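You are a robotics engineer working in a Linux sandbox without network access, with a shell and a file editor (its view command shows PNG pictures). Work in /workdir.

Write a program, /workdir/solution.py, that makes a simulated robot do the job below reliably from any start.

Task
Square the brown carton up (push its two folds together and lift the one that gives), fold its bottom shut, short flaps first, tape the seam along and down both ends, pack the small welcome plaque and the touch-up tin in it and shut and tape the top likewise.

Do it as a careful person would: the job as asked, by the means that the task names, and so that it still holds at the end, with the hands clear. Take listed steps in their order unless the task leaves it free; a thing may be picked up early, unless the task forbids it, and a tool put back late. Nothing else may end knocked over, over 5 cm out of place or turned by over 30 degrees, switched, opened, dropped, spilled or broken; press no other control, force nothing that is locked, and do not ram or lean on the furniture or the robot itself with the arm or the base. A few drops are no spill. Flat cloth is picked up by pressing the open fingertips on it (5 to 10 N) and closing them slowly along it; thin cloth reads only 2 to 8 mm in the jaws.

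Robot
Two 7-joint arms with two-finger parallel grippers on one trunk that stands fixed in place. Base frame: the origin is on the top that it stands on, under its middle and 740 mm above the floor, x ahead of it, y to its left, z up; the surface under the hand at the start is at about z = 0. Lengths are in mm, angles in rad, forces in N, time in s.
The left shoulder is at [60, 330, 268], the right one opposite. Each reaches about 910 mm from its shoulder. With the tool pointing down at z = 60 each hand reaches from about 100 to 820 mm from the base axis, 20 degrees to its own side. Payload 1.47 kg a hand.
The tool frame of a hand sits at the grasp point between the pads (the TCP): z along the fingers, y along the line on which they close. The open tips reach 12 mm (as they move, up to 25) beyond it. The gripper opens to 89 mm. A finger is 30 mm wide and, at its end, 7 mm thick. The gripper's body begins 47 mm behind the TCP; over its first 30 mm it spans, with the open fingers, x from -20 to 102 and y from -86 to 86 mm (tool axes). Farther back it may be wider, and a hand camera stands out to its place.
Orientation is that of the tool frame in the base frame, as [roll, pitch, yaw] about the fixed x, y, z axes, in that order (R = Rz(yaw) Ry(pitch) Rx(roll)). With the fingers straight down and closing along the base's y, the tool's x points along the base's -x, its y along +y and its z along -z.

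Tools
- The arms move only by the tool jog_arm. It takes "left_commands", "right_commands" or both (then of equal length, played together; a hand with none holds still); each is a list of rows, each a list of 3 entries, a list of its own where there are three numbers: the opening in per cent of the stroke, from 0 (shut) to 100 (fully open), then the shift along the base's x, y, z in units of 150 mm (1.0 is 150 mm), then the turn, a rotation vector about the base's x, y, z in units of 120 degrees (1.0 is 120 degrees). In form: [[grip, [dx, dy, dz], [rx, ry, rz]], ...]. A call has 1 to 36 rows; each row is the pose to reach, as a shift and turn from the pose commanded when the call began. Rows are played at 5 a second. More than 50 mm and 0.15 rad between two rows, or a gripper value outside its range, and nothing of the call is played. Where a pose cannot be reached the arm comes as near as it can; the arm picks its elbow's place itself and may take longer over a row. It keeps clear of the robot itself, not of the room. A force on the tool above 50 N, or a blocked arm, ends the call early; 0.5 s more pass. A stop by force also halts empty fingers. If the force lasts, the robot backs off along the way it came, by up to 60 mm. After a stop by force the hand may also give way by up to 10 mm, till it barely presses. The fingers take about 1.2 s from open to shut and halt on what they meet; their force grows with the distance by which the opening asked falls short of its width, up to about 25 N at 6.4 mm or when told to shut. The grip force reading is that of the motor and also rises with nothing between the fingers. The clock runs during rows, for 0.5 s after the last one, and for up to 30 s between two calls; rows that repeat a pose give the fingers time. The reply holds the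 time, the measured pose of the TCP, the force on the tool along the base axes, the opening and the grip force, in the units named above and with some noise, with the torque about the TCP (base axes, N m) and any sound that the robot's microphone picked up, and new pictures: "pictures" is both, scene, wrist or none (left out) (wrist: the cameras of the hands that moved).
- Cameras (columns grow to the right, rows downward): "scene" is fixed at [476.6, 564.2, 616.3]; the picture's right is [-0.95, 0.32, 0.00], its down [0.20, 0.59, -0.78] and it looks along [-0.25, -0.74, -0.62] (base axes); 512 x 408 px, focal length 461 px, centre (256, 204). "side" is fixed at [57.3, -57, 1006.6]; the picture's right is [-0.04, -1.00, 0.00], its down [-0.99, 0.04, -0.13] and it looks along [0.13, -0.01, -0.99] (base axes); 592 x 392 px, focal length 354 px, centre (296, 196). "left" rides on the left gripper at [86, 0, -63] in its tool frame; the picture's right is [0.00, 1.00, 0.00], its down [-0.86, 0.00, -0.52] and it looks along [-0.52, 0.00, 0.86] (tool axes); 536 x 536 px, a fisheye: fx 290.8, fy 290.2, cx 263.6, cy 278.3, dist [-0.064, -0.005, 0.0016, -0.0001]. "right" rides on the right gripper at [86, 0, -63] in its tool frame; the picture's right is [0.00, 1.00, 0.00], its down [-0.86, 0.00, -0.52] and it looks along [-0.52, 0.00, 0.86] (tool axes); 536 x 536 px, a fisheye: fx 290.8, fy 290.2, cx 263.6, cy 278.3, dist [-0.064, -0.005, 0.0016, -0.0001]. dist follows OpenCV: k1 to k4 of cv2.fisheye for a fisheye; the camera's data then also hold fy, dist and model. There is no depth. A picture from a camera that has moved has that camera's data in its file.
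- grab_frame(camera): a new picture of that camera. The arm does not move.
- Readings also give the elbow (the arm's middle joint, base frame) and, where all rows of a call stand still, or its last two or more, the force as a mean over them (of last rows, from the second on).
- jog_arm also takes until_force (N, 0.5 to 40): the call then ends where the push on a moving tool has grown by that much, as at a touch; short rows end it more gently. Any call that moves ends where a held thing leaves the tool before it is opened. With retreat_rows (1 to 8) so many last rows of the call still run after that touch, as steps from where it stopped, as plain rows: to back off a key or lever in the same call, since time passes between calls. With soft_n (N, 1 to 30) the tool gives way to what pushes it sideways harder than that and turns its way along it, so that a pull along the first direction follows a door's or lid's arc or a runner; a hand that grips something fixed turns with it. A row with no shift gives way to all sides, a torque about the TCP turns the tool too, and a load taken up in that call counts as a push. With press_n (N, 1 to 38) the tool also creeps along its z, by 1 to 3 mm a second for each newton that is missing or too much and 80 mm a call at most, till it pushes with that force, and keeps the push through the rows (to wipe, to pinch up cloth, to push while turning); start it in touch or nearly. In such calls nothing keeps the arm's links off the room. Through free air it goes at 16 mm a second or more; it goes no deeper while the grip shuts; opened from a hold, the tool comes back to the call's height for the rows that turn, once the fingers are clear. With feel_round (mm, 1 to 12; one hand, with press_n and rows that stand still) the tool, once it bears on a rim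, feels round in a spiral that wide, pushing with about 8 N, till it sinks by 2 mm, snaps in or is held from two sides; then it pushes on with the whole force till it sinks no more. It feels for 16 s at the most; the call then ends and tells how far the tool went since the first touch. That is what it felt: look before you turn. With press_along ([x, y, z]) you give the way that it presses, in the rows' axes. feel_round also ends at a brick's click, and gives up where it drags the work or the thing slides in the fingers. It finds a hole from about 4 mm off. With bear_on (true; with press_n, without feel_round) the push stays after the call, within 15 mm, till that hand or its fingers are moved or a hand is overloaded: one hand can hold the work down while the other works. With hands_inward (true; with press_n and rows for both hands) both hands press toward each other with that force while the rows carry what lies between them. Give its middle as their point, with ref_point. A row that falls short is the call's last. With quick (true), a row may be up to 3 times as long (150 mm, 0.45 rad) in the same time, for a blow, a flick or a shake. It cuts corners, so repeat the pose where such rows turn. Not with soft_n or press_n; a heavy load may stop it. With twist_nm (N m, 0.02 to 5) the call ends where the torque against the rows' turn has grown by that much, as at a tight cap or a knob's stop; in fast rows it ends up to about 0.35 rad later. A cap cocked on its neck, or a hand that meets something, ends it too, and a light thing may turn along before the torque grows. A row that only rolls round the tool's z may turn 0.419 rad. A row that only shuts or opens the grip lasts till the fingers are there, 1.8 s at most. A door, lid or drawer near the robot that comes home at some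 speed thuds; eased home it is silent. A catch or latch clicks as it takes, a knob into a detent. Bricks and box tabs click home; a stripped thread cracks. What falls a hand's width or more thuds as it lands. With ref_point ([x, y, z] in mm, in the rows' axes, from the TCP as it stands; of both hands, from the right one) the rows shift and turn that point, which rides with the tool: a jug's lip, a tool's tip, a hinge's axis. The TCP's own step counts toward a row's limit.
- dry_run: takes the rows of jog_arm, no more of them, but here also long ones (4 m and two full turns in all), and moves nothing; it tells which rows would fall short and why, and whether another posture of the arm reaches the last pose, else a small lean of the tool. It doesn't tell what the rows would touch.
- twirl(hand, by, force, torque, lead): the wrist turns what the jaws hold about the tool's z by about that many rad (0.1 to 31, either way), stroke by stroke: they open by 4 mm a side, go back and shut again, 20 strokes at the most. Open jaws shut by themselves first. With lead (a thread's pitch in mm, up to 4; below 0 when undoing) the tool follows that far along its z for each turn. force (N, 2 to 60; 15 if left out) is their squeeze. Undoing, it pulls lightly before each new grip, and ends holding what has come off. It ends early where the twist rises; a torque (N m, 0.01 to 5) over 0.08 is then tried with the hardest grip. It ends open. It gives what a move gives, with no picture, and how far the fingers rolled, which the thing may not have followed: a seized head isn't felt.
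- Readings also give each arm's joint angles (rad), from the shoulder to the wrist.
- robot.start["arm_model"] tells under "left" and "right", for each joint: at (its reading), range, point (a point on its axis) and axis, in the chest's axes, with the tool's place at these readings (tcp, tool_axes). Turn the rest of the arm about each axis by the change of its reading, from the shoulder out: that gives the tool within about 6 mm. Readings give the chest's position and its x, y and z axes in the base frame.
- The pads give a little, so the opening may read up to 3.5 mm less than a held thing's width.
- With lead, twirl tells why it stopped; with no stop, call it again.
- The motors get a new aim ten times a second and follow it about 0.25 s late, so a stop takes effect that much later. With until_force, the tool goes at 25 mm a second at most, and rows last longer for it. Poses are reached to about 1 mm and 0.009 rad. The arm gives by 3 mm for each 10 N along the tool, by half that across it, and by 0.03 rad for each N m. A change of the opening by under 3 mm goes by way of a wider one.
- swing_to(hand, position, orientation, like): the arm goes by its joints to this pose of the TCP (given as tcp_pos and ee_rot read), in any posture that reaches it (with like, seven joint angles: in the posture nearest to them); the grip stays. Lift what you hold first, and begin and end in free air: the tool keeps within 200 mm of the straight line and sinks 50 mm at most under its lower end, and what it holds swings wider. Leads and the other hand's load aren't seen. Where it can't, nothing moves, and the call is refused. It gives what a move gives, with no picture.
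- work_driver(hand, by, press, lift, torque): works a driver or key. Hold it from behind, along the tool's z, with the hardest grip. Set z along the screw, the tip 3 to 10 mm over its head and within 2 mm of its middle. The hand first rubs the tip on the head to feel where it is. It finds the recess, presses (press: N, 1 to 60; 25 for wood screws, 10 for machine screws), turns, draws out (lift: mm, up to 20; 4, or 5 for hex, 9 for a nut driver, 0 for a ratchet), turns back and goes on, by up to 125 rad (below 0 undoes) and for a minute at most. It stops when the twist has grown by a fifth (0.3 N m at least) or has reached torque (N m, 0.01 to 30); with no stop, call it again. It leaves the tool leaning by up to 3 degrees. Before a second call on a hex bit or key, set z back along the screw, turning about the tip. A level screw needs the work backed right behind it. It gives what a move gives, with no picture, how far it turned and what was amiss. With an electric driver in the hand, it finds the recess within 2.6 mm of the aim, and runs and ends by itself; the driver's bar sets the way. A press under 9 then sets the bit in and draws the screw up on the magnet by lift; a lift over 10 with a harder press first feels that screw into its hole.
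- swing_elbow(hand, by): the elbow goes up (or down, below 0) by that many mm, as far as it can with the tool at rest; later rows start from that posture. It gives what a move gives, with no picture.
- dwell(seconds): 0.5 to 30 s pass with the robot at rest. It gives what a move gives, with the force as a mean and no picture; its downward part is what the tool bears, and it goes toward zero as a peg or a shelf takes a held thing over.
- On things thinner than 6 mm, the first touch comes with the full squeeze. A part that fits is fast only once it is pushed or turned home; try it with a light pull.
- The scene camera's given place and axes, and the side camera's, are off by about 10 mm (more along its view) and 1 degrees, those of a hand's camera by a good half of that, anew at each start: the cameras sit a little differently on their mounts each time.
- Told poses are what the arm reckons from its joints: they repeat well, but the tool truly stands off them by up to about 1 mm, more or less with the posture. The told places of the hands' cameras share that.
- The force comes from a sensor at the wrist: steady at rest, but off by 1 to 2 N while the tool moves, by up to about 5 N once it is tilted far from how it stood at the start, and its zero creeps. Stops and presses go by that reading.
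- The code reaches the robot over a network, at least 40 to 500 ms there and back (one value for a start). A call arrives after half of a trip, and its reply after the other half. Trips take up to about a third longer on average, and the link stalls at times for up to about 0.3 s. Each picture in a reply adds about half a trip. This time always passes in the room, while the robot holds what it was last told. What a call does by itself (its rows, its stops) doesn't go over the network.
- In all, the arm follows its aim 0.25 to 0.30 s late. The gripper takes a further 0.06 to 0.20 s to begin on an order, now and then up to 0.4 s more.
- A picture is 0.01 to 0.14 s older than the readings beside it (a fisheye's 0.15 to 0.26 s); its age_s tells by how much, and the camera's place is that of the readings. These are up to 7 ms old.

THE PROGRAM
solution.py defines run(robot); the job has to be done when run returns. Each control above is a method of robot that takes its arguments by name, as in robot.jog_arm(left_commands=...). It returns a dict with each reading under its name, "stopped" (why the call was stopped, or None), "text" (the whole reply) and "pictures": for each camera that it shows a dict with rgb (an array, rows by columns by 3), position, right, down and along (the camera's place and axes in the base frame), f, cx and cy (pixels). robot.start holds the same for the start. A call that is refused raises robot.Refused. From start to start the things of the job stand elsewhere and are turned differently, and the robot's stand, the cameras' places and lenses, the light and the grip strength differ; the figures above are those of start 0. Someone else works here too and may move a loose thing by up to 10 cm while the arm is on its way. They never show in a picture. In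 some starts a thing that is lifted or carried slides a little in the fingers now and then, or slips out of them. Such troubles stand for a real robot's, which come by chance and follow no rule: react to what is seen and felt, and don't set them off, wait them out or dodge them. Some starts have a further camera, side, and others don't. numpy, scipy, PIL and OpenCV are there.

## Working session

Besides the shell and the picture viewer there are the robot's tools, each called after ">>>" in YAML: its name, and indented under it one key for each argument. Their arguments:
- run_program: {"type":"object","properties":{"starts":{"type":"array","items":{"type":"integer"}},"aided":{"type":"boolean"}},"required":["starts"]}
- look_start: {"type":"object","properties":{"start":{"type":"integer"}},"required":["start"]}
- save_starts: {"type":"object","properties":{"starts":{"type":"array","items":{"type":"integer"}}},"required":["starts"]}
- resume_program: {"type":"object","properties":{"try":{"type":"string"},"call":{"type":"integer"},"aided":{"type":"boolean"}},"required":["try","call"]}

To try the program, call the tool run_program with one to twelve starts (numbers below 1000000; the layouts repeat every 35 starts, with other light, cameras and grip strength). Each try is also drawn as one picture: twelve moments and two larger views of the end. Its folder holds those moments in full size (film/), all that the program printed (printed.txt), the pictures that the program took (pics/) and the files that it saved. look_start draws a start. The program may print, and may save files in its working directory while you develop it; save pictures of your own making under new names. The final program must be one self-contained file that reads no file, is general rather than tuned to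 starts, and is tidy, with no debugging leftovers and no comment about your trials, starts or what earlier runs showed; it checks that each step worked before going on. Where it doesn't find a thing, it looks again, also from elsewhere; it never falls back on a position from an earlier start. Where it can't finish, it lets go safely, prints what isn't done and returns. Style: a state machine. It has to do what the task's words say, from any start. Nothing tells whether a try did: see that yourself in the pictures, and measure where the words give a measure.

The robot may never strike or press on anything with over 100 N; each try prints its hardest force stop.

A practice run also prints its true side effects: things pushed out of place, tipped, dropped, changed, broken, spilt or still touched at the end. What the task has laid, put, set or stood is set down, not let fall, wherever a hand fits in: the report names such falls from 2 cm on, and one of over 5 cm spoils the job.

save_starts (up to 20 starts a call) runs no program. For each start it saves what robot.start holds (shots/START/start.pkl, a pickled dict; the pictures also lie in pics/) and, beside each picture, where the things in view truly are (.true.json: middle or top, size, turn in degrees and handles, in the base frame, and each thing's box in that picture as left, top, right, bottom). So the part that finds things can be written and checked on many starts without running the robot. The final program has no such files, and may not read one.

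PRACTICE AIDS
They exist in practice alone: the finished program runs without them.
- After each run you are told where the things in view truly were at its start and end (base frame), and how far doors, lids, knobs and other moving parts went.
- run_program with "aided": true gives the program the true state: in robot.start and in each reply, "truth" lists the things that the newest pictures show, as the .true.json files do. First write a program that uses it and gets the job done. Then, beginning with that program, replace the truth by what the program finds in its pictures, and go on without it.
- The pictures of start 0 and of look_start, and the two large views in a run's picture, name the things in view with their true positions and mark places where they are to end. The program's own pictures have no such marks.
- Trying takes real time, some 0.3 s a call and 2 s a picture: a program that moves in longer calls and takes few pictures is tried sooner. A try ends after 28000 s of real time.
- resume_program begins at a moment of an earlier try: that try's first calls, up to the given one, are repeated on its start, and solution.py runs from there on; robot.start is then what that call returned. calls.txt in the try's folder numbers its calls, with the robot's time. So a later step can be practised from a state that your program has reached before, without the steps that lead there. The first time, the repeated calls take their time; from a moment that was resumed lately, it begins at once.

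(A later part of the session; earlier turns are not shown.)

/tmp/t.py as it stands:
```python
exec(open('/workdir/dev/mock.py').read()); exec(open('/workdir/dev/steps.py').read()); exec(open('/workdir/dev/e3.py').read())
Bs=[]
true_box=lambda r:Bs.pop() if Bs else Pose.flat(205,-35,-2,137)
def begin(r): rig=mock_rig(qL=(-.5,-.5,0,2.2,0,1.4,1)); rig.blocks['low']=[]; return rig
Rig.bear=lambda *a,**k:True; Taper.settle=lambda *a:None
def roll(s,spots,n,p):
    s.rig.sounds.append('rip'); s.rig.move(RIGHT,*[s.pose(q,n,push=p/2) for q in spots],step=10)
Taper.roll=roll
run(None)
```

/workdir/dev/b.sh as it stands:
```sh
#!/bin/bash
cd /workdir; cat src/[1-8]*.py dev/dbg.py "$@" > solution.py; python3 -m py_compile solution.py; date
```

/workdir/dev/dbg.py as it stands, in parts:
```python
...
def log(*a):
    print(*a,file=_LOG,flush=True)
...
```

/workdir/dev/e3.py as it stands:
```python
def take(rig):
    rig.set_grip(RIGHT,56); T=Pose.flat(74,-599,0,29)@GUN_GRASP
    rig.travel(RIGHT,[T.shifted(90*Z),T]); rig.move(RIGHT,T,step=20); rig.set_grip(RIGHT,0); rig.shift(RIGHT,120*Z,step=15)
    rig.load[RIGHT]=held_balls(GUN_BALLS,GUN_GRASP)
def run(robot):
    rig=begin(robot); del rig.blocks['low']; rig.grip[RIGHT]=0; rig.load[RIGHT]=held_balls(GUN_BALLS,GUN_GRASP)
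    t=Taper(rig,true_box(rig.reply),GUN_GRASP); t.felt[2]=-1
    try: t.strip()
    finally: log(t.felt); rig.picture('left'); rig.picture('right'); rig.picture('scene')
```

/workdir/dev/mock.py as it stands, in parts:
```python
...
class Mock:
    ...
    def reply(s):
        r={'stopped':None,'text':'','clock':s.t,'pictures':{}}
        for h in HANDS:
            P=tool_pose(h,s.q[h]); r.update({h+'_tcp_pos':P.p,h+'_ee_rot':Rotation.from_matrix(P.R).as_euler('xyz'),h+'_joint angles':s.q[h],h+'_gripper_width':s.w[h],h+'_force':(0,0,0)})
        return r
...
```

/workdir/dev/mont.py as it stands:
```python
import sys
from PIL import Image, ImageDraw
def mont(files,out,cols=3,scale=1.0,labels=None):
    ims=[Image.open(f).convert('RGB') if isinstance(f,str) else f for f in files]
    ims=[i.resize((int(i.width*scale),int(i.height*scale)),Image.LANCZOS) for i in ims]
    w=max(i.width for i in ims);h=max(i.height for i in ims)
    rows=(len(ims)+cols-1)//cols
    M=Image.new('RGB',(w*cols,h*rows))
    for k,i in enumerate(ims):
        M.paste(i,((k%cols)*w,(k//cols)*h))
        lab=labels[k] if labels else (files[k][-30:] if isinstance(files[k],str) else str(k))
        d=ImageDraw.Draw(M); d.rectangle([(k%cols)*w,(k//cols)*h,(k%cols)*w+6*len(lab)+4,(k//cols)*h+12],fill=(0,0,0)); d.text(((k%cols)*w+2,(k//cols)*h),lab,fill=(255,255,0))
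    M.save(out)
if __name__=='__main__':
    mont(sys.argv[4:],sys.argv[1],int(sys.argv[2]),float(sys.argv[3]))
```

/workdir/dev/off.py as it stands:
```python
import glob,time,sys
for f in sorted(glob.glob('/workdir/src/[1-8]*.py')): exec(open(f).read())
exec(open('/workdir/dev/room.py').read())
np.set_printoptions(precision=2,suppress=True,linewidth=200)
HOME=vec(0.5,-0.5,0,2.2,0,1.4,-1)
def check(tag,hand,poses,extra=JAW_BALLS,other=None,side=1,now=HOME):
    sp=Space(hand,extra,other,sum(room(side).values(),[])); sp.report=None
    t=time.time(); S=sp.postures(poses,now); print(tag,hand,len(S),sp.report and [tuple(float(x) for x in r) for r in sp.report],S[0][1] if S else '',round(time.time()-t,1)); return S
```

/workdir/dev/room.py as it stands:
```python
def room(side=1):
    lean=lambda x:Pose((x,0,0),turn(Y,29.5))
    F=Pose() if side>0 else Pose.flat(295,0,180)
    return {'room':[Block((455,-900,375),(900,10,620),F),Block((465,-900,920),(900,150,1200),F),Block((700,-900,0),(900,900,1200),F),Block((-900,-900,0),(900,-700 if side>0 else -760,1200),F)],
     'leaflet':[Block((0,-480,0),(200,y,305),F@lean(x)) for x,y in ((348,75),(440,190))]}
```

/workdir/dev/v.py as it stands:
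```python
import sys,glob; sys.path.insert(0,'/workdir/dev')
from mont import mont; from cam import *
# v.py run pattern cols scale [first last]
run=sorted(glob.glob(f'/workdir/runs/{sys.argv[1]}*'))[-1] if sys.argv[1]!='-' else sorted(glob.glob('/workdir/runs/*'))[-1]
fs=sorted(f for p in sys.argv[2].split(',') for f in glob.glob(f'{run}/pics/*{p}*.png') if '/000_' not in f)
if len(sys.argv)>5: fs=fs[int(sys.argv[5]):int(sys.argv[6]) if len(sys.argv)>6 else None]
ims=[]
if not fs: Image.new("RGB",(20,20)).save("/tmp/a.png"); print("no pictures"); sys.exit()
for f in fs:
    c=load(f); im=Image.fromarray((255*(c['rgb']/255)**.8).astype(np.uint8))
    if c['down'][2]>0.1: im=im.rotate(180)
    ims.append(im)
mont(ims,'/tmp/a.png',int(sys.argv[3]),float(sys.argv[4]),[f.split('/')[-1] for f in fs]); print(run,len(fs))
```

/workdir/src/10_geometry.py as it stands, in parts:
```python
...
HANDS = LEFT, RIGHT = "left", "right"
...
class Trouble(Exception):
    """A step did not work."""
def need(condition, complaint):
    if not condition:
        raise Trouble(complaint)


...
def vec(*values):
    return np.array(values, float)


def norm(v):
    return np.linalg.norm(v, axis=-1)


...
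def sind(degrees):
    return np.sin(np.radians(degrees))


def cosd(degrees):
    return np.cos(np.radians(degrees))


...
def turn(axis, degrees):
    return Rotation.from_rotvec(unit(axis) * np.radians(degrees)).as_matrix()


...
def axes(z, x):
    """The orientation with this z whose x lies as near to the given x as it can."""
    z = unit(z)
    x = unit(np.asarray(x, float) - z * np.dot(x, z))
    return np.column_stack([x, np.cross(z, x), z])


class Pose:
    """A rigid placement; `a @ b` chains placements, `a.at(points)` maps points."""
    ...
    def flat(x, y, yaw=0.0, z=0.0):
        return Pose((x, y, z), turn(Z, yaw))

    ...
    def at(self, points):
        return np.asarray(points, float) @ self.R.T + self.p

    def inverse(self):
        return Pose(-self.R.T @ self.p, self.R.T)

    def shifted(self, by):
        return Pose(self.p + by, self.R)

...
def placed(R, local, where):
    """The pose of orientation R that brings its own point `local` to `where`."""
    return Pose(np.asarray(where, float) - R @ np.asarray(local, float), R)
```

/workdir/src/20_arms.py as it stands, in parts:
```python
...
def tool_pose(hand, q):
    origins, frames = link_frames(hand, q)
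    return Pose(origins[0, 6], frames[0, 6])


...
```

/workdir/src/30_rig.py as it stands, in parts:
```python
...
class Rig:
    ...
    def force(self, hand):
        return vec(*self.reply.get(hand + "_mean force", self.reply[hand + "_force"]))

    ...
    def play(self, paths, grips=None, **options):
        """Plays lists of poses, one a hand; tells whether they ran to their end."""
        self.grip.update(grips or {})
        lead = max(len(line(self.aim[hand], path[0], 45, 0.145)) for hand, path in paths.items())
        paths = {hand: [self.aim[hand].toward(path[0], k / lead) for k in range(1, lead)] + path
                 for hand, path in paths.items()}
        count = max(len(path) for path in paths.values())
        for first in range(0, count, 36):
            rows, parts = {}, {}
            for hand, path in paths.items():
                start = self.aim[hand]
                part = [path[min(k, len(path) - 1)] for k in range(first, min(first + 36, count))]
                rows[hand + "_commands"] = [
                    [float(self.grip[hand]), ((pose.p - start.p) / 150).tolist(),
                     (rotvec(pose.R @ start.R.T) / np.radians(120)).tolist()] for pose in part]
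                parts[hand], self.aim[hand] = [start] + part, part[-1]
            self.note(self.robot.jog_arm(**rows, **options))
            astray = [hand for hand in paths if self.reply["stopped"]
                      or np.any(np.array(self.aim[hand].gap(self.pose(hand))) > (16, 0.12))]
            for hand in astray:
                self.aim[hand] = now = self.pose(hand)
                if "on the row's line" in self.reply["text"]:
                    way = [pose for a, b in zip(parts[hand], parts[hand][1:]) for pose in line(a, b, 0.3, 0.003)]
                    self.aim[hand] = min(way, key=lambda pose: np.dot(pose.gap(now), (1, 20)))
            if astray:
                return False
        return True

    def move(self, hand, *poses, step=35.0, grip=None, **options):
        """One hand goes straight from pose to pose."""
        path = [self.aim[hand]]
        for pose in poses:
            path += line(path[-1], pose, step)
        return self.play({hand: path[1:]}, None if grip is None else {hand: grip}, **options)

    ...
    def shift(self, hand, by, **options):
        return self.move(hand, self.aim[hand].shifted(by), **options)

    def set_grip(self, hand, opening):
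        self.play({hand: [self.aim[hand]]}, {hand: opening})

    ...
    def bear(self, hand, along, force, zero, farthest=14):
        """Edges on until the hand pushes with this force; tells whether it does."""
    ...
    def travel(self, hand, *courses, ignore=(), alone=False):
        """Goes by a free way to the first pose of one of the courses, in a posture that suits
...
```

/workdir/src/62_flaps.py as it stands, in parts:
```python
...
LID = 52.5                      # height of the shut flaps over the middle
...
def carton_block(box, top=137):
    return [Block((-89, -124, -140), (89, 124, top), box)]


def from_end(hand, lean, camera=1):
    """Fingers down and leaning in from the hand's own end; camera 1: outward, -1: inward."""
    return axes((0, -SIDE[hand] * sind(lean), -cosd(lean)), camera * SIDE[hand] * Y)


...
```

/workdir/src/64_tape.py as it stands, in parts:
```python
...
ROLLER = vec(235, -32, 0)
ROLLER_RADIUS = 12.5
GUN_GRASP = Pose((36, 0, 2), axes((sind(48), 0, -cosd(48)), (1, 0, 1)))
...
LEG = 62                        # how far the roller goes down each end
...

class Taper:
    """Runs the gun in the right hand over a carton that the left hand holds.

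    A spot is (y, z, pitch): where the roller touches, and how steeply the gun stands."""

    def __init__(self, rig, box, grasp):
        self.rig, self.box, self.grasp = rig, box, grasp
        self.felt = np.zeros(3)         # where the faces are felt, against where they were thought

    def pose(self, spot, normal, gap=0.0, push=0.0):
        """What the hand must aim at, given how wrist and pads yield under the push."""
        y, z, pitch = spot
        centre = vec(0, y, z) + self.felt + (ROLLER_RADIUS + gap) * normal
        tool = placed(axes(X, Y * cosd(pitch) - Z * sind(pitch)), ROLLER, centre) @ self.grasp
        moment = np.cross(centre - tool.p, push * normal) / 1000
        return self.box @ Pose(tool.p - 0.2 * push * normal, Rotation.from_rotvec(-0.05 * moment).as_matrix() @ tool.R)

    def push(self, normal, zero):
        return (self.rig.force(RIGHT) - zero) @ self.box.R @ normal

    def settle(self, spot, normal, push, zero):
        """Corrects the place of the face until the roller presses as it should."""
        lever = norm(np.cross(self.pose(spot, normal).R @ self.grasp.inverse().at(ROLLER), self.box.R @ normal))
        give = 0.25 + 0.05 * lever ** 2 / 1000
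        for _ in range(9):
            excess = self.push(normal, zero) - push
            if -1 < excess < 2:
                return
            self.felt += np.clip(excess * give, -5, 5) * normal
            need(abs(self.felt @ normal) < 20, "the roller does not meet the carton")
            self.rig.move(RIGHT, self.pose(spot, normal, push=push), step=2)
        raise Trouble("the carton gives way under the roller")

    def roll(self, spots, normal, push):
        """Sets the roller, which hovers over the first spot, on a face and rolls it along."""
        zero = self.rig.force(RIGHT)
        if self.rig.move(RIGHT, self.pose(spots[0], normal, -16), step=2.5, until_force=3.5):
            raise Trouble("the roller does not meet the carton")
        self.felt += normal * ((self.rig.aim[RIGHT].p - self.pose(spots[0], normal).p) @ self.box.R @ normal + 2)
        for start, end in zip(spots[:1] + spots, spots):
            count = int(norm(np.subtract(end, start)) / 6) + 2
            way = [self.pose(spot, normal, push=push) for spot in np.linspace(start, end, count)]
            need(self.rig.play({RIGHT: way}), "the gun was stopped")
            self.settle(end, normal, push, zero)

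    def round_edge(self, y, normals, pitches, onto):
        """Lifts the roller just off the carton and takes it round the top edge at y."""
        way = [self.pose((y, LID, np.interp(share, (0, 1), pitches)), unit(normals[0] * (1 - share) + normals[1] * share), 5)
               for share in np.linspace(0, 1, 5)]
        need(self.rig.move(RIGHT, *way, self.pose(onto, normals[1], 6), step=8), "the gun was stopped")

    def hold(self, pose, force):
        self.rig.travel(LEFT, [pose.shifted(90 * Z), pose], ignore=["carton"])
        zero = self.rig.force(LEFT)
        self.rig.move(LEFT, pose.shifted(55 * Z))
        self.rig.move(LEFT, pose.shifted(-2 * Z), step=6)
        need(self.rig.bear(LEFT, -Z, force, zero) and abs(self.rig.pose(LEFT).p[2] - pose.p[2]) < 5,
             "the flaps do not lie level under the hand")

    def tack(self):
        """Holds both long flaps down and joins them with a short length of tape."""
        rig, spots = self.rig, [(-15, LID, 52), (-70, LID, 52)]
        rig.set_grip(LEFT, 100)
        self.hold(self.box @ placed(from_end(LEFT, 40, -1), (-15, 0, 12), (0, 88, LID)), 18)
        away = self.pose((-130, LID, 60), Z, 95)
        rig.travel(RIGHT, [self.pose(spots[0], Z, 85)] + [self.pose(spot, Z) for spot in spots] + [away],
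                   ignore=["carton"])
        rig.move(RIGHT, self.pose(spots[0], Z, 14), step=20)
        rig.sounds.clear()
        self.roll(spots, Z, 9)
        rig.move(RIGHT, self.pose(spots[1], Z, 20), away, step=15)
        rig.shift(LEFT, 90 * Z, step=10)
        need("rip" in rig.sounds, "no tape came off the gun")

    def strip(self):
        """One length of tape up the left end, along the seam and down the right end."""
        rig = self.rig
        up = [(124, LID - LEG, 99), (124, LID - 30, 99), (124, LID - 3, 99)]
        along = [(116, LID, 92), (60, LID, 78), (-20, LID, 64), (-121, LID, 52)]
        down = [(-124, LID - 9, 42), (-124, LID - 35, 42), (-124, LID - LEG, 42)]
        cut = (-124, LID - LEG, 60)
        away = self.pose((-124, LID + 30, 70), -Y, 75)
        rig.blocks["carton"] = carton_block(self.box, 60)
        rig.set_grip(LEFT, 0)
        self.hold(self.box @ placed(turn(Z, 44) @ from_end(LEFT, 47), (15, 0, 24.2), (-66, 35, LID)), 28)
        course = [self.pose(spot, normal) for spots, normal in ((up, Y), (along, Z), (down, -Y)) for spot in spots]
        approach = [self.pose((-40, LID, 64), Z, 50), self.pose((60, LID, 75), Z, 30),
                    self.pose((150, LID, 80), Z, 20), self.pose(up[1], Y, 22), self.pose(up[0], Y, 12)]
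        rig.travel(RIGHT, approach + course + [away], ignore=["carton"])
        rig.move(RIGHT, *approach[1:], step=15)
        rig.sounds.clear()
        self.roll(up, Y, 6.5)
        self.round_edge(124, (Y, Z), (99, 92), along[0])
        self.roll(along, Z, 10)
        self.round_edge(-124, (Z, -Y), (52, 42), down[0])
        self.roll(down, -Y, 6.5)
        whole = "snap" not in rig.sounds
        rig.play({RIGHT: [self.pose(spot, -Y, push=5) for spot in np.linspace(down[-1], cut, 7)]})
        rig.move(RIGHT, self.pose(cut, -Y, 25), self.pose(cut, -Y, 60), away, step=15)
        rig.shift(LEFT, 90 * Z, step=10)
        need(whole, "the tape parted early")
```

>>> resume_program:
  try: "035_start5"
  call: 152
  aided: true

```text
start 5: the program crashed; ended at 378 s after 18 calls; force stops 0; side effects: carton front bottom is still touched; tape gun is still touched; picture: runs/036_start5/film.png
truly, at the start (base frame, mm): brown carton middle [148.0, -137.0, 2.0], turned -90.0 degrees; small welcome plaque middle [69.0, 184.0, 10.0], turned -168.0 degrees; brown carton inside top [103.0, -137.0, 89.0], turned -90.0 degrees; touch-up tin middle [134.0, 91.0, 23.0], turned 104.0 degrees; carton leaflet middle [488.0, -222.0, 133.0], turned -90.0 degrees; brown carton back top flap middle [242.0, -307.0, 12.0], turned to 0.0 degrees (shut 90.0, open 0.0); brown carton left top flap middle [238.0, -102.0, 9.0], turned to 0.0 degrees (shut 90.0, open 0.0); brown carton front top flap middle [242.0, -137.0, 2.0], turned to 0.0 degrees (shut 90.0, open 0.0); red tape gun middle [168.0, -582.0, 29.0], turned 0.0 degrees; brown carton back wall middle [148.0, -307.0, 12.0], turned to 178.0 degrees (shut 90.0, open 0.0); brown carton left wall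 middle [148.0, -102.0, 9.0], turned to 2.0 degrees (shut 90.0, open 0.0)
truly, at the end (base frame, mm): brown carton middle [107.0, -46.0, 136.0], turned -101.0 degrees; small welcome plaque middle [558.0, 256.0, 10.0], turned 180.0 degrees; brown carton inside top [193.0, -63.0, 181.0], turned -101.0 degrees; brown carton front bottom flap middle [150.0, -55.0, 187.0], turned to 90.2 degrees (shut 90.0, open 0.0); brown carton left bottom flap middle [208.0, 14.0, 183.0], turned to 89.9 degrees (shut 90.0, open 0.0); red tape gun middle [211.0, 152.0, 258.0], turned -93.0 degrees; brown carton left wall middle [216.0, 57.0, 136.0], turned to 89.9 degrees (shut 90.0, open 0.0); brown carton back bottom flap middle [236.0, -71.0, 187.0], turned to 90.0 degrees (shut 90.0, open 0.0); brown carton right bottom flap middle [178.0, -140.0, 183.0], turned to 89.9 degrees (shut 90.0, open 0.0); brown carton front top flap middle [108.0, -46.0, 43.0], turned to 0.4 degrees (shut 90.0, open 0.0); brown carton back wall middle [278.0, -80.0, 137.0], turned to 90.1 degrees (shut 90.0, open 0.0); brown carton left top flap middle [216.0, 57.0, 47.0], turned to 0.0 degrees (shut 90.0, open 0.0); brown carton back top flap middle [278.0, -80.0, 43.0], turned to 0.1 degrees (shut 90.0, open 0.0); carton leaflet middle [488.0, -222.0, 133.0], turned -90.0 degrees
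truly, parts that move: brown carton back top flap turns from 90 (shut) to 0 (open) degrees: 0 at the start, 0 to 1.2 on the way, 0.1 at the end; brown carton left top flap turns from 90 (shut) to 0 (open) degrees: 0 at the start, 0 to 0 on the way, 0 at the end; brown carton front top flap turns from 90 (shut) to 0 (open) degrees: 0 at the start, 0 to 2.5 on the way, 0.4 at the end; brown carton back wall turns from 90 (shut) to 0 (open) degrees: 178 at the start, 90.1 to 178 on the way, 90.1 at the end; brown carton left wall turns from 90 (shut) to 0 (open) degrees: 2 at the start, 2 to 89.9 on the way, 89.9 at the end; brown carton left bottom flap turns from 90 (shut) to 0 (open) degrees: 71.7 at the start, 71.7 to 94 on the way, 89.9 at the end; brown carton right bottom flap turns from 90 (shut) to 0 (open) degrees: 78 at the start, 78 to 94.3 on the way, 89.9 at the end; brown carton front bottom flap turns from 90 (shut) to 0 (open) degrees: 0.2 at the start, 0.1 to 90.3 on the way, 90.2 at the end
Traceback (most recent call last):
  File "solution.py", line 908, in run
    try: t.strip()
         ~~~~~~~^^
  File "solution.py", line 691, in strip
    self.roll(up, Y, 6.5)
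    ~~~~~~~~~^^^^^^^^^^^^
  File "solution.py", line 643, in roll
    self.settle(end, normal, push, zero)
    ~~~~~~~~~~~^^^^^^^^^^^^^^^^^^^^^^^^^
  File "solution.py", line 629, in settle
    need(abs(self.felt @ normal) < 20, "the roller does not meet the carton")
    ~~~~^^^^^^^^^^^^^^^^^^^^^^^^^^^^^^^^^^^^^^^^^^^^^^^^^^^^^^^^^^^^^^^^^^^^^
  File "solution.py", line 18, in need
    raise Trouble(complaint)
<run_path>.Trouble: the roller does not meet the carton
```

```bash
cd /workdir && python3 dev/l.py | cut -c1-220
```

```text
16:43 036_start5 calls 170
153 344.7 L[209,48,295] W=90 bB=90 fB=90 lB=90 rB=90 K[206,-34,137] p90 y-2
157 354.3 L[137,8,272] 
158 357.2 L[137,8,216] F[0.1,0.8,4.1] W=90 bB=90 fB=90 lB=90 rB=90 K[206,-34,136] p90 y-2
159 358.5 L[136,8,216] F[0.0,4.0,15.8] 
160 359.8 L[135,8,216] F[0.2,6.2,25.3] W=90 bB=90 fB=90 lB=90 rB=90 K[205,-34,136] p90 y-2
162 368.4 L[135,8,216] F[0.0,5.9,25.2] R[214,177,317] F[0.2,0.6,-4.0] w22 W=90 bB=90 fB=90 lB=90 rB=90 K[205,-35,136] p90 y-2
163 371.1 R[214,161,318] F[-0.2,1.2,-3.9] w22 W=90 bB=90 fB=90 lB=90 rB=90 K[204,-36,136] p90 y-2 !! stopped in row 9 (right hand): touch
164 372.4 R[214,163,318] F[0.9,3.3,-3.3] w22 W=90 bB=90 fB=90 lB=90 rB=90 K[200,-47,136] p90 y-6
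165 373.9 R[214,157,319] F[0.4,3.0,-3.9] w22 W=90 bB=90 fB=90 lB=90 rB=90 K[198,-52,136] p90 y-7
166 375.4 R[215,152,318] F[1.0,2.7,-3.9] w22 W=90 bB=90 fB=90 lB=90 rB=90 K[196,-58,136] p90 y-9
167 376.9 R[214,148,318] F[0.4,2.8,-3.2] w22 W=90 bB=90 fB=90 lB=90 rB=90 K[192,-63,136] p90 y-11
[ 0. -21.46 -1. ]
168 pic left 
169 pic right 
170 pic scene 
```

```bash
cd /workdir && python3 - <<'E'
s=open('src/64_tape.py').read()
a=s.index("        if self.rig.move(RIGHT, self.pose(spots[0], normal, -16)"); b=s.index("        for start, end in zip(spots[:1] + spots, spots):")
s=s[:a]+'''        self.felt += 4 * normal
        self.rig.move(RIGHT, self.pose(spots[0], normal, push=push), step=4)
        self.settle(spots[0], normal, push, zero)
'''+s[b:].replace("zip(spots[:1] + spots, spots)","zip(spots, spots[1:])")
open('src/64_tape.py','w').write(s)
s=open('src/30_rig.py').read()
s=s.replace('''            if astray:
                return False
''','''            if self.reply["stopped"]:
                self.aim.update({hand: self.pose(hand) for hand in HANDS if hand not in paths})
            if astray:
                return False
''')
open('src/30_rig.py','w').write(s)
E
dev/b.sh dev/room.py dev/steps.py dev/e3.py
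```

```text
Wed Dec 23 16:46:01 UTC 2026
```

>>> resume_program:
  try: "035_start5"
  call: 152
  aided: true

```text
start 5: the program crashed; ended at 408 s after 35 calls; force stops 0; side effects: carton front bottom is still touched; tape gun is still touched; picture: runs/037_start5/film.png
truly, at the start (base frame, mm): brown carton middle [148.0, -137.0, 2.0], turned -90.0 degrees; small welcome plaque middle [69.0, 184.0, 10.0], turned -168.0 degrees; brown carton inside top [103.0, -137.0, 89.0], turned -90.0 degrees; touch-up tin middle [134.0, 91.0, 23.0], turned 104.0 degrees; carton leaflet middle [488.0, -222.0, 133.0], turned -90.0 degrees; brown carton back top flap middle [242.0, -307.0, 12.0], turned to 0.0 degrees (shut 90.0, open 0.0); brown carton left top flap middle [238.0, -102.0, 9.0], turned to 0.0 degrees (shut 90.0, open 0.0); brown carton front top flap middle [242.0, -137.0, 2.0], turned to 0.0 degrees (shut 90.0, open 0.0); red tape gun middle [168.0, -582.0, 29.0], turned 0.0 degrees; brown carton back wall middle [148.0, -307.0, 12.0], turned to 178.0 degrees (shut 90.0, open 0.0); brown carton left wall middle [148.0, -102.0, 9.0], turned to 2.0 degrees (shut 90.0, open 0.0)
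truly, at the end (base frame, mm): brown carton middle [118.0, -33.0, 136.0], turned -92.0 degrees; small welcome plaque middle [558.0, 256.0, 10.0], turned 180.0 degrees; brown carton inside top [204.0, -36.0, 181.0], turned -92.0 degrees; brown carton front bottom flap middle [161.0, -35.0, 187.0], turned to 90.3 degrees (shut 90.0, open 0.0); red tape gun middle [200.0, -208.0, 318.0], turned 88.0 degrees; brown carton left bottom flap middle [207.0, 42.0, 183.0], turned to 90.0 degrees (shut 90.0, open 0.0); brown carton back bottom flap middle [248.0, -38.0, 187.0], turned to 90.1 degrees (shut 90.0, open 0.0); brown carton left wall middle [209.0, 85.0, 136.0], turned to 89.9 degrees (shut 90.0, open 0.0); brown carton right bottom flap middle [202.0, -115.0, 183.0], turned to 90.0 degrees (shut 90.0, open 0.0); brown carton front top flap middle [119.0, -33.0, 43.0], turned to 1.7 degrees (shut 90.0, open 0.0); brown carton back wall middle [291.0, -39.0, 136.0], turned to 90.1 degrees (shut 90.0, open 0.0); brown carton right wall middle [201.0, -158.0, 136.0], turned to 89.9 degrees (shut 90.0, open 0.0); brown carton left top flap middle [209.0, 85.0, 46.0], turned to 0.0 degrees (shut 90.0, open 0.0); brown carton right top flap middle [200.0, -158.0, 47.0], turned to 0.0 degrees (shut 90.0, open 0.0); carton leaflet middle [488.0, -222.0, 133.0], turned -90.0 degrees
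truly, parts that move: brown carton back top flap turns from 90 (shut) to 0 (open) degrees: 0 at the start, 0 to 0 on the way, 0 at the end; brown carton left top flap turns from 90 (shut) to 0 (open) degrees: 0 at the start, 0 to 0 on the way, 0 at the end; brown carton front top flap turns from 90 (shut) to 0 (open) degrees: 0 at the start, 0 to 1.7 on the way, 1.7 at the end; brown carton back wall turns from 90 (shut) to 0 (open) degrees: 178 at the start, 90.1 to 178 on the way, 90.1 at the end; brown carton left wall turns from 90 (shut) to 0 (open) degrees: 2 at the start, 2 to 89.9 on the way, 89.9 at the end; brown carton left bottom flap turns from 90 (shut) to 0 (open) degrees: 89.9 at the start, 89.9 to 90 on the way, 90 at the end; brown carton back bottom flap turns from 90 (shut) to 0 (open) degrees: 90.2 at the start, 90 to 90.2 on the way, 90.1 at the end; brown carton front bottom flap turns from 90 (shut) to 0 (open) degrees: 90.2 at the start, 90.2 to 90.3 on the way, 90.3 at the end
Traceback (most recent call last):
  File "solution.py", line 910, in run
    try: t.strip()
         ~~~~~~~^^
  File "solution.py", line 695, in strip
    self.roll(along, Z, 10)
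    ~~~~~~~~~^^^^^^^^^^^^^^
  File "solution.py", line 645, in roll
    self.settle(end, normal, push, zero)
    ~~~~~~~~~~~^^^^^^^^^^^^^^^^^^^^^^^^^
  File "solution.py", line 631, in settle
    need(abs(self.felt @ normal) < 20, "the roller does not meet the carton")
    ~~~~^^^^^^^^^^^^^^^^^^^^^^^^^^^^^^^^^^^^^^^^^^^^^^^^^^^^^^^^^^^^^^^^^^^^^
  File "solution.py", line 18, in need
    raise Trouble(complaint)
<run_path>.Trouble: the roller does not meet the carton
```

```bash
cd /workdir && python3 dev/l.py | cut -c1-220
```

```text
16:48 037_start5 calls 187
153 344.7 L[209,48,295] W=90 bB=90 fB=90 lB=90 rB=90 K[206,-35,137] p90 y-2
154 swing 348.2 L[141,14,750] W=90 bB=90 fB=90 lB=90 rB=90 K[206,-34,137] p90 y-2
156 swing 353.2 L[136,8,306] W=90 bB=90 fB=90 lB=90 rB=90 K[206,-35,137] p90 y-2
157 354.3 L[136,8,272] 
158 357.2 L[136,8,216] F[-0.1,0.5,4.7] W=90 bB=90 fB=90 lB=90 rB=90 K[206,-35,136] p90 y-2
159 358.5 L[136,8,216] F[0.0,4.3,15.7] 
160 359.8 L[136,8,216] F[0.2,6.0,25.3] 
162 368.4 L[135,8,216] F[0.3,5.7,25.9] R[214,177,318] F[0.1,0.4,-3.9] w22 W=90 bB=90 fB=90 lB=90 rB=90 K[205,-35,136] p90 y-2
163 369.9 L[135,8,216] F[0.1,5.8,25.5] R[215,169,320] F[0.4,4.7,-4.3] w22 
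164 371.4 L[135,7,216] F[-0.1,3.6,24.8] R[214,166,320] F[0.5,6.8,-3.5] w22 W=90 bB=90 fB=90 lB=90 rB=90 K[205,-36,136] p90 y-2
165 373.7 L[135,7,216] F[0.0,3.4,24.8] R[215,166,351] F[0.2,6.1,-4.4] w22 !! heard: rip
166 375.8 L[135,7,216] F[0.3,3.1,24.7] R[215,165,379] F[0.4,6.3,-1.3] w22 !! heard: rip
167 378.8 L[135,7,216] F[0.2,3.1,24.6] R[213,120,404] F[-0.1,0.2,-4.2] w22 !! heard: rip
168 379.9 L[135,7,216] F[0.1,2.8,24.4] R[212,120,400] F[0.3,0.5,-3.7] w22 
169 381.2 L[135,7,216] F[0.1,3.0,24.5] R[213,120,399] F[-0.4,1.6,1.9] w22 
170 382.3 L[135,7,216] F[0.1,2.8,24.5] R[213,120,398] F[0.0,3.6,2.2] w22 
171 383.4 L[135,7,216] F[0.2,2.7,24.5] R[213,121,396] F[0.2,4.0,-0.2] w22 
172 384.4 L[135,7,216] F[-0.2,2.6,24.6] R[213,121,395] F[-0.5,5.2,1.4] w22 
173 385.5 L[135,7,216] F[0.0,2.7,24.4] R[213,121,395] F[-0.3,5.4,3.2] w22 
174 386.6 L[135,7,216] F[0.0,2.5,24.4] R[213,121,395] F[-0.1,4.5,5.6] w22 
175 389.7 L[135,7,215] F[-0.3,2.6,24.6] R[210,15,402] F[-0.2,2.3,12.7] w22 !! heard: rip
176 390.8 L[135,7,216] F[-0.2,2.5,24.6] R[211,15,402] F[-0.1,1.8,10.4] w22 
177 391.8 L[135,7,216] F[-0.2,2.2,24.2] R[210,15,402] F[0.2,1.4,8.6] w22 
178 392.9 L[135,7,216] F[-0.3,2.4,24.3] R[210,16,402] F[0.1,1.6,6.6] w22 
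179 396.8 L[135,7,216] F[-0.2,2.3,24.5] R[207,-113,394] F[0.0,1.9,7.6] w22 !! heard: rip, rip
180 401.3 L[135,7,216] F[-0.4,2.4,24.6] R[201,-254,375] F[-0.1,-2.4,4.0] w22 !! heard: rip, rip, rip
181 402.4 L[135,7,216] F[-0.3,2.6,24.5] R[201,-254,371] F[-0.2,-2.4,-1.9] w22 
182 403.9 L[135,7,216] F[-0.3,2.3,24.3] R[201,-254,366] F[-0.1,-2.3,-3.4] w22 
183 405.3 L[135,7,216] F[-0.4,2.5,24.4] R[202,-254,361] F[-0.1,-2.8,-3.4] w22 
184 406.8 L[135,7,216] F[-0.4,2.3,24.4] R[201,-254,357] F[-0.5,-2.3,-3.1] w22 
[ 0. -0.57 -24.43]
185 pic left 
186 pic right 
187 pic scene 
```

```bash
cd /workdir && python3 dev/v.py - left,right,scene 3 0.9; cat > /tmp/r.py <<'E'
exec(open('/workdir/dev/off.py').read())
import re,sys
run=sorted(glob.glob('/workdir/runs/*'))[-1]
B=Pose.flat(205,-36,-2,136.5)
for l in open(run+'/log.txt'):
    if ' R[' in l and 'jog' in l:
        a=re.findall(r'\[[^\]]*\]',l.split('##')[1]); a=[eval(x) for x in a]; q=[x for x in a if len(x)==7][-1]; T=[x for x in a if len(x)==3][-1]
        G=B.inverse()@tool_pose(RIGHT,vec(*q))@GUN_GRASP.inverse()
        print(l.split()[0],G.at(ROLLER).round(1),np.degrees(np.arctan2(-G.R[2,0],G.R[1,0])).round(1),re.search(r' R\[.*?\] (F\[.*?\])',l)[1],T)
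E
python3 /tmp/r.py; ls runs/037_start5/pics | tail; 
```

```text
/workdir/runs/037_start5 3
10 [ -0.4 151.6 -10.1] 98.6 F[0.1,0.4,-3.9] [-0.07, 0.0, 0.03]
11 [  0.4 137.   -6.6] 100.7 F[0.4,4.7,-4.3] [0.87, 0.0, -0.03]
12 [  1.3 135.5  -7. ] 100.1 F[0.5,6.8,-3.5] [1.07, -0.04, 0.0]
13 [  0.8 134.5  24.3] 100.3 F[0.2,6.1,-4.4] [1.1, -0.12, 0.0]
14 [  0.7 132.9  52.7] 100.6 F[0.4,6.3,-1.3] [0.82, -0.07, 0.05]
15 [  0.  116.8  70.4] 92.0 F[-0.1,0.2,-4.2] [-0.1, 0.01, 0.02]
16 [ -0.4 120.2  65.1] 91.1 F[0.3,0.5,-3.7] [-0.13, -0.01, 0.04]
17 [ -0.3 121.1  64.5] 90.8 F[-0.4,1.6,1.9] [0.02, -0.05, 0.01]
18 [  1.6 124.1  62.2] 90.1 F[0.0,3.6,2.2] [0.35, -0.11, 0.05]
19 [  1.9 125.9  60.3] 89.8 F[0.2,4.0,-0.2] [0.57, -0.11, 0.03]
20 [  1.1 126.9  58.9] 89.5 F[-0.5,5.2,1.4] [0.62, -0.01, 0.04]
21 [  2.  126.9  58.8] 89.4 F[-0.3,5.4,3.2] [0.66, -0.06, 0.04]
22 [  1.  126.9  58.6] 89.5 F[-0.1,4.5,5.6] [0.56, -0.06, 0.0]
23 [ 2.8 65.  63.9] 76.9 F[-0.2,2.3,12.7] [0.42, -0.01, 0.04]
24 [ 2.1 63.5 63.7] 77.3 F[-0.1,1.8,10.4] [0.31, 0.02, 0.03]
25 [ 2.5 63.1 63.9] 77.4 F[0.2,1.4,8.6] [0.26, -0.11, -0.01]
26 [ 1.7 63.1 64.1] 77.6 F[0.1,1.6,6.6] [0.17, 0.0, 0.03]
27 [  2.7 -19.1  63.4] 64.2 F[0.0,1.9,7.6] [0.61, -0.06, 0.05]
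28 [   0.8 -130.5   56.5] 54.9 F[-0.1,-2.4,4.0] [-0.31, 0.0, 0.12]
29 [   1.  -133.    51.5] 56.0 F[-0.2,-2.4,-1.9] [-0.71, -0.06, 0.01]
30 [   1.6 -133.7   46.9] 56.0 F[-0.1,-2.3,-3.4] [-0.75, -0.03, -0.01]
31 [   2.  -133.1   42. ] 56.1 F[-0.1,-2.8,-3.4] [-0.85, -0.02, -0.01]
32 [   1.8 -132.8   37.9] 55.9 F[-0.5,-2.3,-3.1] [-0.79, -0.01, 0.02]
229_left.json
229_left.png
230_right.json
230_right.png
231_scene.json
231_scene.png
```

View /tmp/a.png

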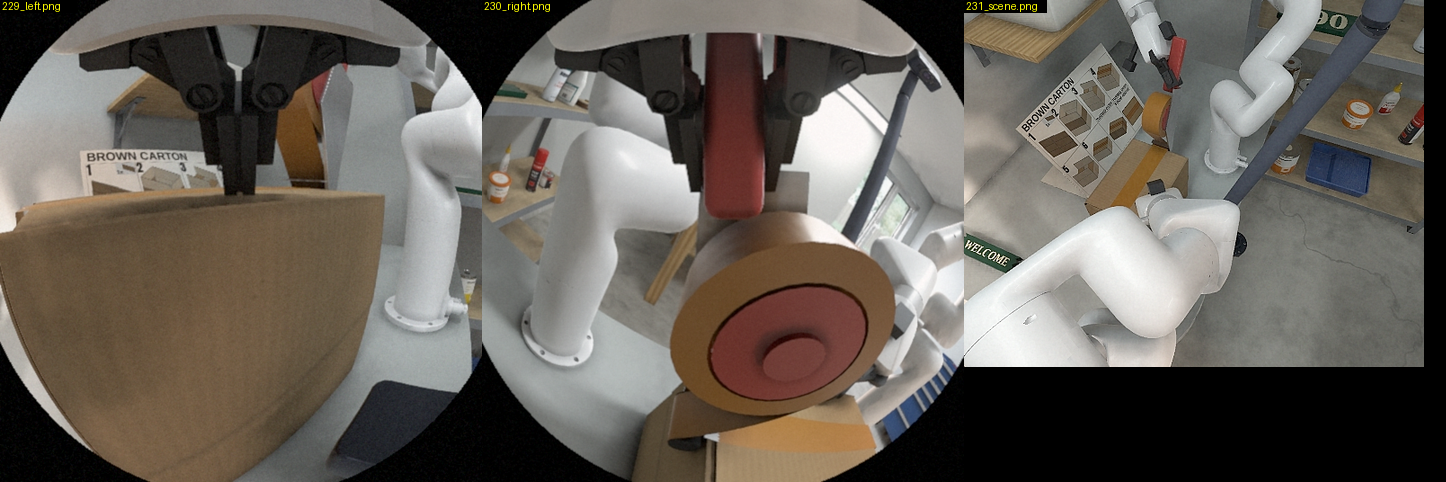

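```bash
cd /workdir && python3 - <<'E'
s=open('src/64_tape.py').read()
a=s.index('class Taper')
s=s[:a]+'''class Taper:
    """Runs the gun in the right hand over a carton that the left hand holds.

    A spot is (y, z, facing, pitch): where the roller touches, which way the card faces there
    (0: the left end, 90: up, 180: the right end) and how steeply the gun stands."""

    def __init__(self, rig, box, grasp):
        self.rig, self.box, self.grasp = rig, box, grasp
        self.felt = np.zeros(3)         # where the faces are felt, against where they were thought
        self.spot = self.push = self.zero = None

    @staticmethod
    def normal(spot):
        return Y * cosd(spot[2]) + Z * sind(spot[2])

    def pose(self, spot, gap=0.0, push=0.0):
        """What the hand must aim at, given how wrist and pads yield under the push."""
        (y, z, _, pitch), normal = spot, self.normal(spot)
        centre = vec(0, y, z) + self.felt + (ROLLER_RADIUS + gap) * normal
        tool = placed(axes(X, Y * cosd(pitch) - Z * sind(pitch)), ROLLER, centre) @ self.grasp
        moment = np.cross(centre - tool.p, push * normal) / 1000
        sag = Rotation.from_rotvec(-0.05 * moment).as_matrix()
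        return self.box @ Pose(tool.p - 0.2 * push * normal, sag @ tool.R)

    def settle(self):
        """Corrects the place of the face until the roller presses as it should."""
        normal = self.normal(self.spot)
        outward = self.box.R @ normal
        lever = norm(np.cross(self.pose(self.spot).R @ self.grasp.inverse().at(ROLLER), outward))
        give = 0.25 + 0.05 * lever ** 2 / 1000
        for _ in range(9):
            excess = (self.rig.force(RIGHT) - self.zero) @ outward - self.push
            if -0.17 < excess / self.push < 0.33:
                return
            self.felt += np.clip(excess * give, -5, 5) * normal
            need(abs(self.felt @ normal) < 20, "the roller does not meet the carton")
            self.rig.move(RIGHT, self.pose(self.spot, push=self.push), step=2)
        raise Trouble("the carton gives way under the roller")

    def set_down(self, spot, push):
        self.spot, self.push, self.zero = spot, push, self.rig.force(RIGHT)
        self.felt += 4 * self.normal(spot)
        self.rig.sounds.clear()
        self.rig.move(RIGHT, self.pose(spot, push=push), step=4)
        self.settle()

    def roll(self, spots, push):
        way = []
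        for start, end in zip([self.spot] + spots, spots):
            count = int(norm(np.subtract(end, start) * (1, 1, 0.4, 2)) / 6) + 2
            way += list(np.linspace(start, end, count)[1:])
        poses = [self.pose(spot, push=now) for spot, now in zip(way, np.linspace(self.push, push, len(way)))]
        need(self.rig.play({RIGHT: poses}), "the gun was stopped")
        self.spot, self.push = spots[-1], push

    def hold(self, pose, force):
        self.rig.travel(LEFT, [pose.shifted(90 * Z), pose], ignore=["carton"])
        zero = self.rig.force(LEFT)
        self.rig.move(LEFT, pose.shifted(55 * Z))
        self.rig.move(LEFT, pose.shifted(-2 * Z), step=6)
        need(self.rig.bear(LEFT, -Z, force, zero) and abs(self.rig.pose(LEFT).p[2] - pose.p[2]) < 5,
             "the flaps do not lie level under the hand")

    def tack(self):
        """Holds both long flaps down and joins them with a short length of tape."""
        rig, first, last = self.rig, (-15, LID, 90, 52), (-70, LID, 90, 52)
        rig.set_grip(LEFT, 100)
        self.hold(self.box @ placed(from_end(LEFT, 40, -1), (-15, 0, 12), (0, 88, LID)), 18)
        away = self.pose((-130, LID, 90, 60), 95)
        rig.travel(RIGHT, [self.pose(first, 85), self.pose(first), self.pose(last), away], ignore=["carton"])
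        rig.move(RIGHT, self.pose(first, 14), step=20)
        self.set_down(first, 9)
        self.roll([last], 9)
        self.settle()
        rig.move(RIGHT, self.pose(last, 20), away, step=15)
        rig.shift(LEFT, 90 * Z, step=10)
        need("rip" in rig.sounds, "no tape came off the gun")

    def strip(self):
        """One length of tape up the left end, along the seam and down the right end."""
        rig, first = self.rig, (124, LID - LEG, 0, 99)
        stretches = [
            (6.5, [(124, 30, 0, 99)]),
            (7.0, [(124, 47, 0, 99), (124, 47, 42, 97), (119, LID, 42, 96), (119, LID, 90, 93), (104, LID, 90, 89)]),
            (10.0, [(50, LID, 90, 76)]),
            (10.0, [(-30, LID, 90, 62)]),
            (8.0, [(-104, LID, 90, 52)]),
            (5.5, [(-119, LID, 90, 50), (-119, LID, 138, 46), (-124, 47, 138, 45), (-124, 47, 180, 42),
                   (-124, 34, 180, 42)]),
            (6.5, [(-124, 15, 180, 42)]),
            (6.5, [(-124, LID - LEG, 180, 42)])]
        cut = (-124, LID - LEG, 180, 60)
        approach = [self.pose((-40, LID, 90, 64), 50), self.pose((60, LID, 90, 75), 30),
                    self.pose((150, LID, 90, 80), 20), self.pose((124, 20, 0, 99), 22), self.pose(first, 14)]
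        retreat = [self.pose(cut, 25), self.pose(cut, 60), self.pose((-124, LID + 30, 180, 70), 75)]
        rig.blocks["carton"] = carton_block(self.box, 60)
        rig.set_grip(LEFT, 0)
        self.hold(self.box @ placed(turn(Z, 44) @ from_end(LEFT, 47), (15, 0, 24.2), (-66, 35, LID)), 28)
        course = [self.pose(spots[-1]) for _, spots in stretches]
        rig.travel(RIGHT, approach + course + retreat, ignore=["carton"])
        rig.move(RIGHT, *approach[1:], step=15)
        self.set_down(first, 6.5)
        for push, spots in stretches:
            self.roll(spots, push)
            self.settle()
        whole = "snap" not in rig.sounds
        self.roll([cut], 5)
        rig.move(RIGHT, *retreat, step=15)
        rig.shift(LEFT, 90 * Z, step=10)
        need(whole, "the tape parted early")


'''
open('src/64_tape.py','w').write(s)
E
sed -i '/^def roll/,/^Taper.roll/d' /tmp/t.py; python3 /tmp/t.py; dev/b.sh dev/room.py dev/steps.py dev/e3.py
```

```text
[ 0.  4. -1.]
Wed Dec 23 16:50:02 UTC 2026
```

>>> resume_program:
  try: "035_start5"
  call: 152
  aided: true

```text
start 5: the program ran to its end; ended at 408 s after 28 calls; force stops 0; side effects: tape gun is still touched; picture: runs/038_start5/film.png
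truly, at the start (base frame, mm): brown carton middle [148.0, -137.0, 2.0], turned -90.0 degrees; small welcome plaque middle [69.0, 184.0, 10.0], turned -168.0 degrees; brown carton inside top [103.0, -137.0, 89.0], turned -90.0 degrees; touch-up tin middle [134.0, 91.0, 23.0], turned 104.0 degrees; carton leaflet middle [488.0, -222.0, 133.0], turned -90.0 degrees; brown carton back top flap middle [242.0, -307.0, 12.0], turned to 0.0 degrees (shut 90.0, open 0.0); brown carton left top flap middle [238.0, -102.0, 9.0], turned to 0.0 degrees (shut 90.0, open 0.0); brown carton front top flap middle [242.0, -137.0, 2.0], turned to 0.0 degrees (shut 90.0, open 0.0); red tape gun middle [168.0, -582.0, 29.0], turned 0.0 degrees; brown carton back wall middle [148.0, -307.0, 12.0], turned to 178.0 degrees (shut 90.0, open 0.0); brown carton left wall middle [148.0, -102.0, 9.0], turned to 2.0 degrees (shut 90.0, open 0.0)
truly, at the end (base frame, mm): brown carton middle [119.0, -32.0, 137.0], turned -91.0 degrees; small welcome plaque middle [558.0, 256.0, 10.0], turned 180.0 degrees; brown carton inside top [205.0, -33.0, 181.0], turned -91.0 degrees; red tape gun middle [199.0, -248.0, 367.0], turned 89.0 degrees; brown carton front bottom flap middle [162.0, -32.0, 187.0], turned to 90.3 degrees (shut 90.0, open 0.0); brown carton left bottom flap middle [207.0, 45.0, 183.0], turned to 90.0 degrees (shut 90.0, open 0.0); brown carton back bottom flap middle [249.0, -34.0, 187.0], turned to 90.1 degrees (shut 90.0, open 0.0); brown carton right bottom flap middle [204.0, -112.0, 183.0], turned to 90.0 degrees (shut 90.0, open 0.0); brown carton left wall middle [208.0, 88.0, 137.0], turned to 89.9 degrees (shut 90.0, open 0.0); brown carton back wall middle [292.0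, -35.0, 137.0], turned to 90.1 degrees (shut 90.0, open 0.0); brown carton right wall middle [203.0, -155.0, 137.0], turned to 89.9 degrees (shut 90.0, open 0.0); brown carton front top flap middle [120.0, -32.0, 43.0], turned to 1.5 degrees (shut 90.0, open 0.0); brown carton left top flap middle [208.0, 88.0, 47.0], turned to 0.0 degrees (shut 90.0, open 0.0); brown carton right top flap middle [203.0, -155.0, 47.0], turned to 0.0 degrees (shut 90.0, open 0.0); carton leaflet middle [488.0, -222.0, 133.0], turned -90.0 degrees
truly, parts that move: brown carton back top flap turns from 90 (shut) to 0 (open) degrees: 0 at the start, 0 to 0 on the way, 0 at the end; brown carton left top flap turns from 90 (shut) to 0 (open) degrees: 0 at the start, 0 to 0 on the way, 0 at the end; brown carton front top flap turns from 90 (shut) to 0 (open) degrees: 0 at the start, 0 to 1.9 on the way, 1.5 at the end; brown carton back wall turns from 90 (shut) to 0 (open) degrees: 178 at the start, 90.1 to 178 on the way, 90.1 at the end; brown carton left wall turns from 90 (shut) to 0 (open) degrees: 2 at the start, 2 to 89.9 on the way, 89.9 at the end; brown carton left bottom flap turns from 90 (shut) to 0 (open) degrees: 89.9 at the start, 89.9 to 90 on the way, 90 at the end; brown carton back bottom flap turns from 90 (shut) to 0 (open) degrees: 90.2 at the start, 90 to 90.2 on the way, 90.1 at the end; brown carton front bottom flap turns from 90 (shut) to 0 (open) degrees: 90.2 at the start, 90.2 to 90.3 on the way, 90.3 at the end
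```

```bash
cd /workdir && python3 dev/l.py | sed 's/L\[[^]]*\] F\[[^]]*\]//' | cut -c1-200 | tail -n +8; python3 /tmp/r.py;  python3 dev/v.py - right,scene 2 1
```

```text
160 359.8  
162 368.4  R[215,178,318] F[0.1,0.5,-4.2] w22 
163 369.9  R[214,170,319] F[0.3,4.7,-4.3] w22 
164 371.4  R[214,166,320] F[0.4,6.5,-4.2] w22 W=90 bB=90 fB=90 lB=90 rB=90 K[205,-36,136] p90 y-2
165 373.7  R[215,166,359] F[0.0,5.8,-4.1] w22 !! heard: rip
166 374.9  R[214,164,359] F[0.2,6.8,-4.0] w22 W=90 bB=90 fB=90 lB=90 rB=90 K[205,-37,136] p90 y-2
167 378.8  R[212,94,401] F[-0.1,1.0,3.8] w22 W=90 bB=90 fB=90 lB=90 rB=90 K[204,-37,136] p90 y-2 !! heard: rip
168 381.7  R[210,-5,402] F[-0.1,1.5,5.1] w22 !! heard: rip, rip
169 385.6  R[205,-133,393] F[0.2,1.6,6.4] w22 !! heard: rip, rip
170 389.1  R[202,-239,378] F[0.3,1.3,6.0] w22 !! heard: rip, rip
171 393.0  R[200,-300,326] F[0.1,-0.8,-3.4] w22 W=90 bB=90 fB=90 lB=90 rB=90 K[205,-35,136] p90 y-2
172 394.4  R[201,-297,327] F[-0.4,-6.2,-2.7] w22 W=90 bB=90 fB=90 lB=90 rB=90 K[205,-35,136] p90 y-1 !! heard: rip
173 396.1  R[201,-297,307] F[-0.5,-6.9,-3.0] w22 !! heard: rip
174 398.0  R[201,-297,283] F[-0.9,-6.5,-2.7] w22 !! heard: rip
175 400.3  R[204,-247,320] F[-0.2,-22.8,13.3] w22 W=90 bB=90 fB=90 lB=90 rB=90 K[205,-33,136] p90 y-1 !! heard: snap
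176 403.5  R[200,-284,416] F[0.3,0.4,-3.9] w22 W=90 bB=90 fB=90 lB=90 rB=90 K[205,-34,136] p90 y-1
177 406.2 L[136,8,296] W=90 bB=90 fB=90 lB=90 rB=90 K[206,-34,137] p90 y-1
[ 0. 1.7 -1. ]
178 pic left 
179 pic right 
180 pic scene 
10 [  0.9 152.1 -10.3] 98.7 F[0.1,0.5,-4.2] [-0.08, 0.02, 0.05]
11 [  1.1 137.   -7. ] 100.8 F[0.3,4.7,-4.3] [0.88, -0.05, -0.03]
12 [ -0.1 135.5  -6.7] 100.2 F[0.4,6.5,-4.2] [1.08, -0.03, 0.0]
13 [  1.3 134.3  31.8] 100.5 F[0.0,5.8,-4.1] [1.02, -0.12, 0.0]
14 [  1.  134.1  32. ] 100.0 F[0.2,6.8,-4.0] [1.22, -0.11, -0.03]
15 [  0.6 103.3  64.7] 88.5 F[-0.1,1.0,3.8] [-0.18, 0.0, 0.03]
16 [ 1.1 48.6 64.6] 76.0 F[-0.1,1.5,5.1] [0.17, -0.1, 0.05]
17 [  2.3 -33.7  64.1] 62.8 F[0.2,1.6,6.4] [0.53, -0.22, 0.04]
18 [   2.5 -107.4   63.9] 52.6 F[0.3,1.3,6.0] [0.78, -0.16, 0.05]
19 [   1.8 -133.4   36.5] 40.4 F[0.1,-0.8,-3.4] [-0.69, -0.04, 0.08]
20 [   3.2 -131.9   34.8] 41.3 F[-0.4,-6.2,-2.7] [-1.23, -0.05, -0.05]
21 [   3.6 -131.4   15.9] 41.1 F[-0.5,-6.9,-3.0] [-1.37, 0.0, 0.02]
22 [   4.6 -131.1   -7.9] 40.9 F[-0.9,-6.5,-2.7] [-1.36, -0.02, 0.03]
23 [   3.9 -138.6   -5.2] 60.0 F[-0.2,-22.8,13.3] [-1.86, 0.03, 0.2]
24 [   1.8 -208.4   81.7] 69.8 F[0.3,0.4,-3.9] [-0.24, 0.0, 0.06]
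/workdir/runs/038_start5 2
```

View /tmp/a.png

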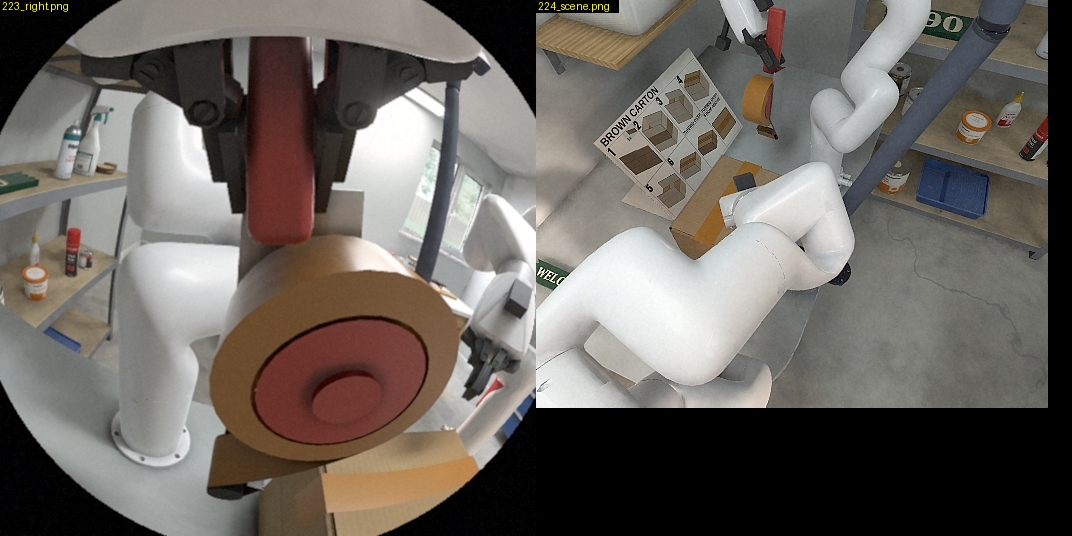

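```bash
cd /workdir && ls runs | tail -3 && ls runs/038_start5 runs/038_start5/film
```

```text
036_start5
037_start5
038_start5
runs/038_start5:
calls.txt
film
film.png
log.txt
pics
printed.txt
solution.py

runs/038_start5/film:
00_340s.png
01_340s.png
02_358s.png
03_358s.png
04_379s.png
05_379s.png
06_400s.png
07_400s.png
08_408s.png
09_408s.png
10_408s.png
11_408s.png
```

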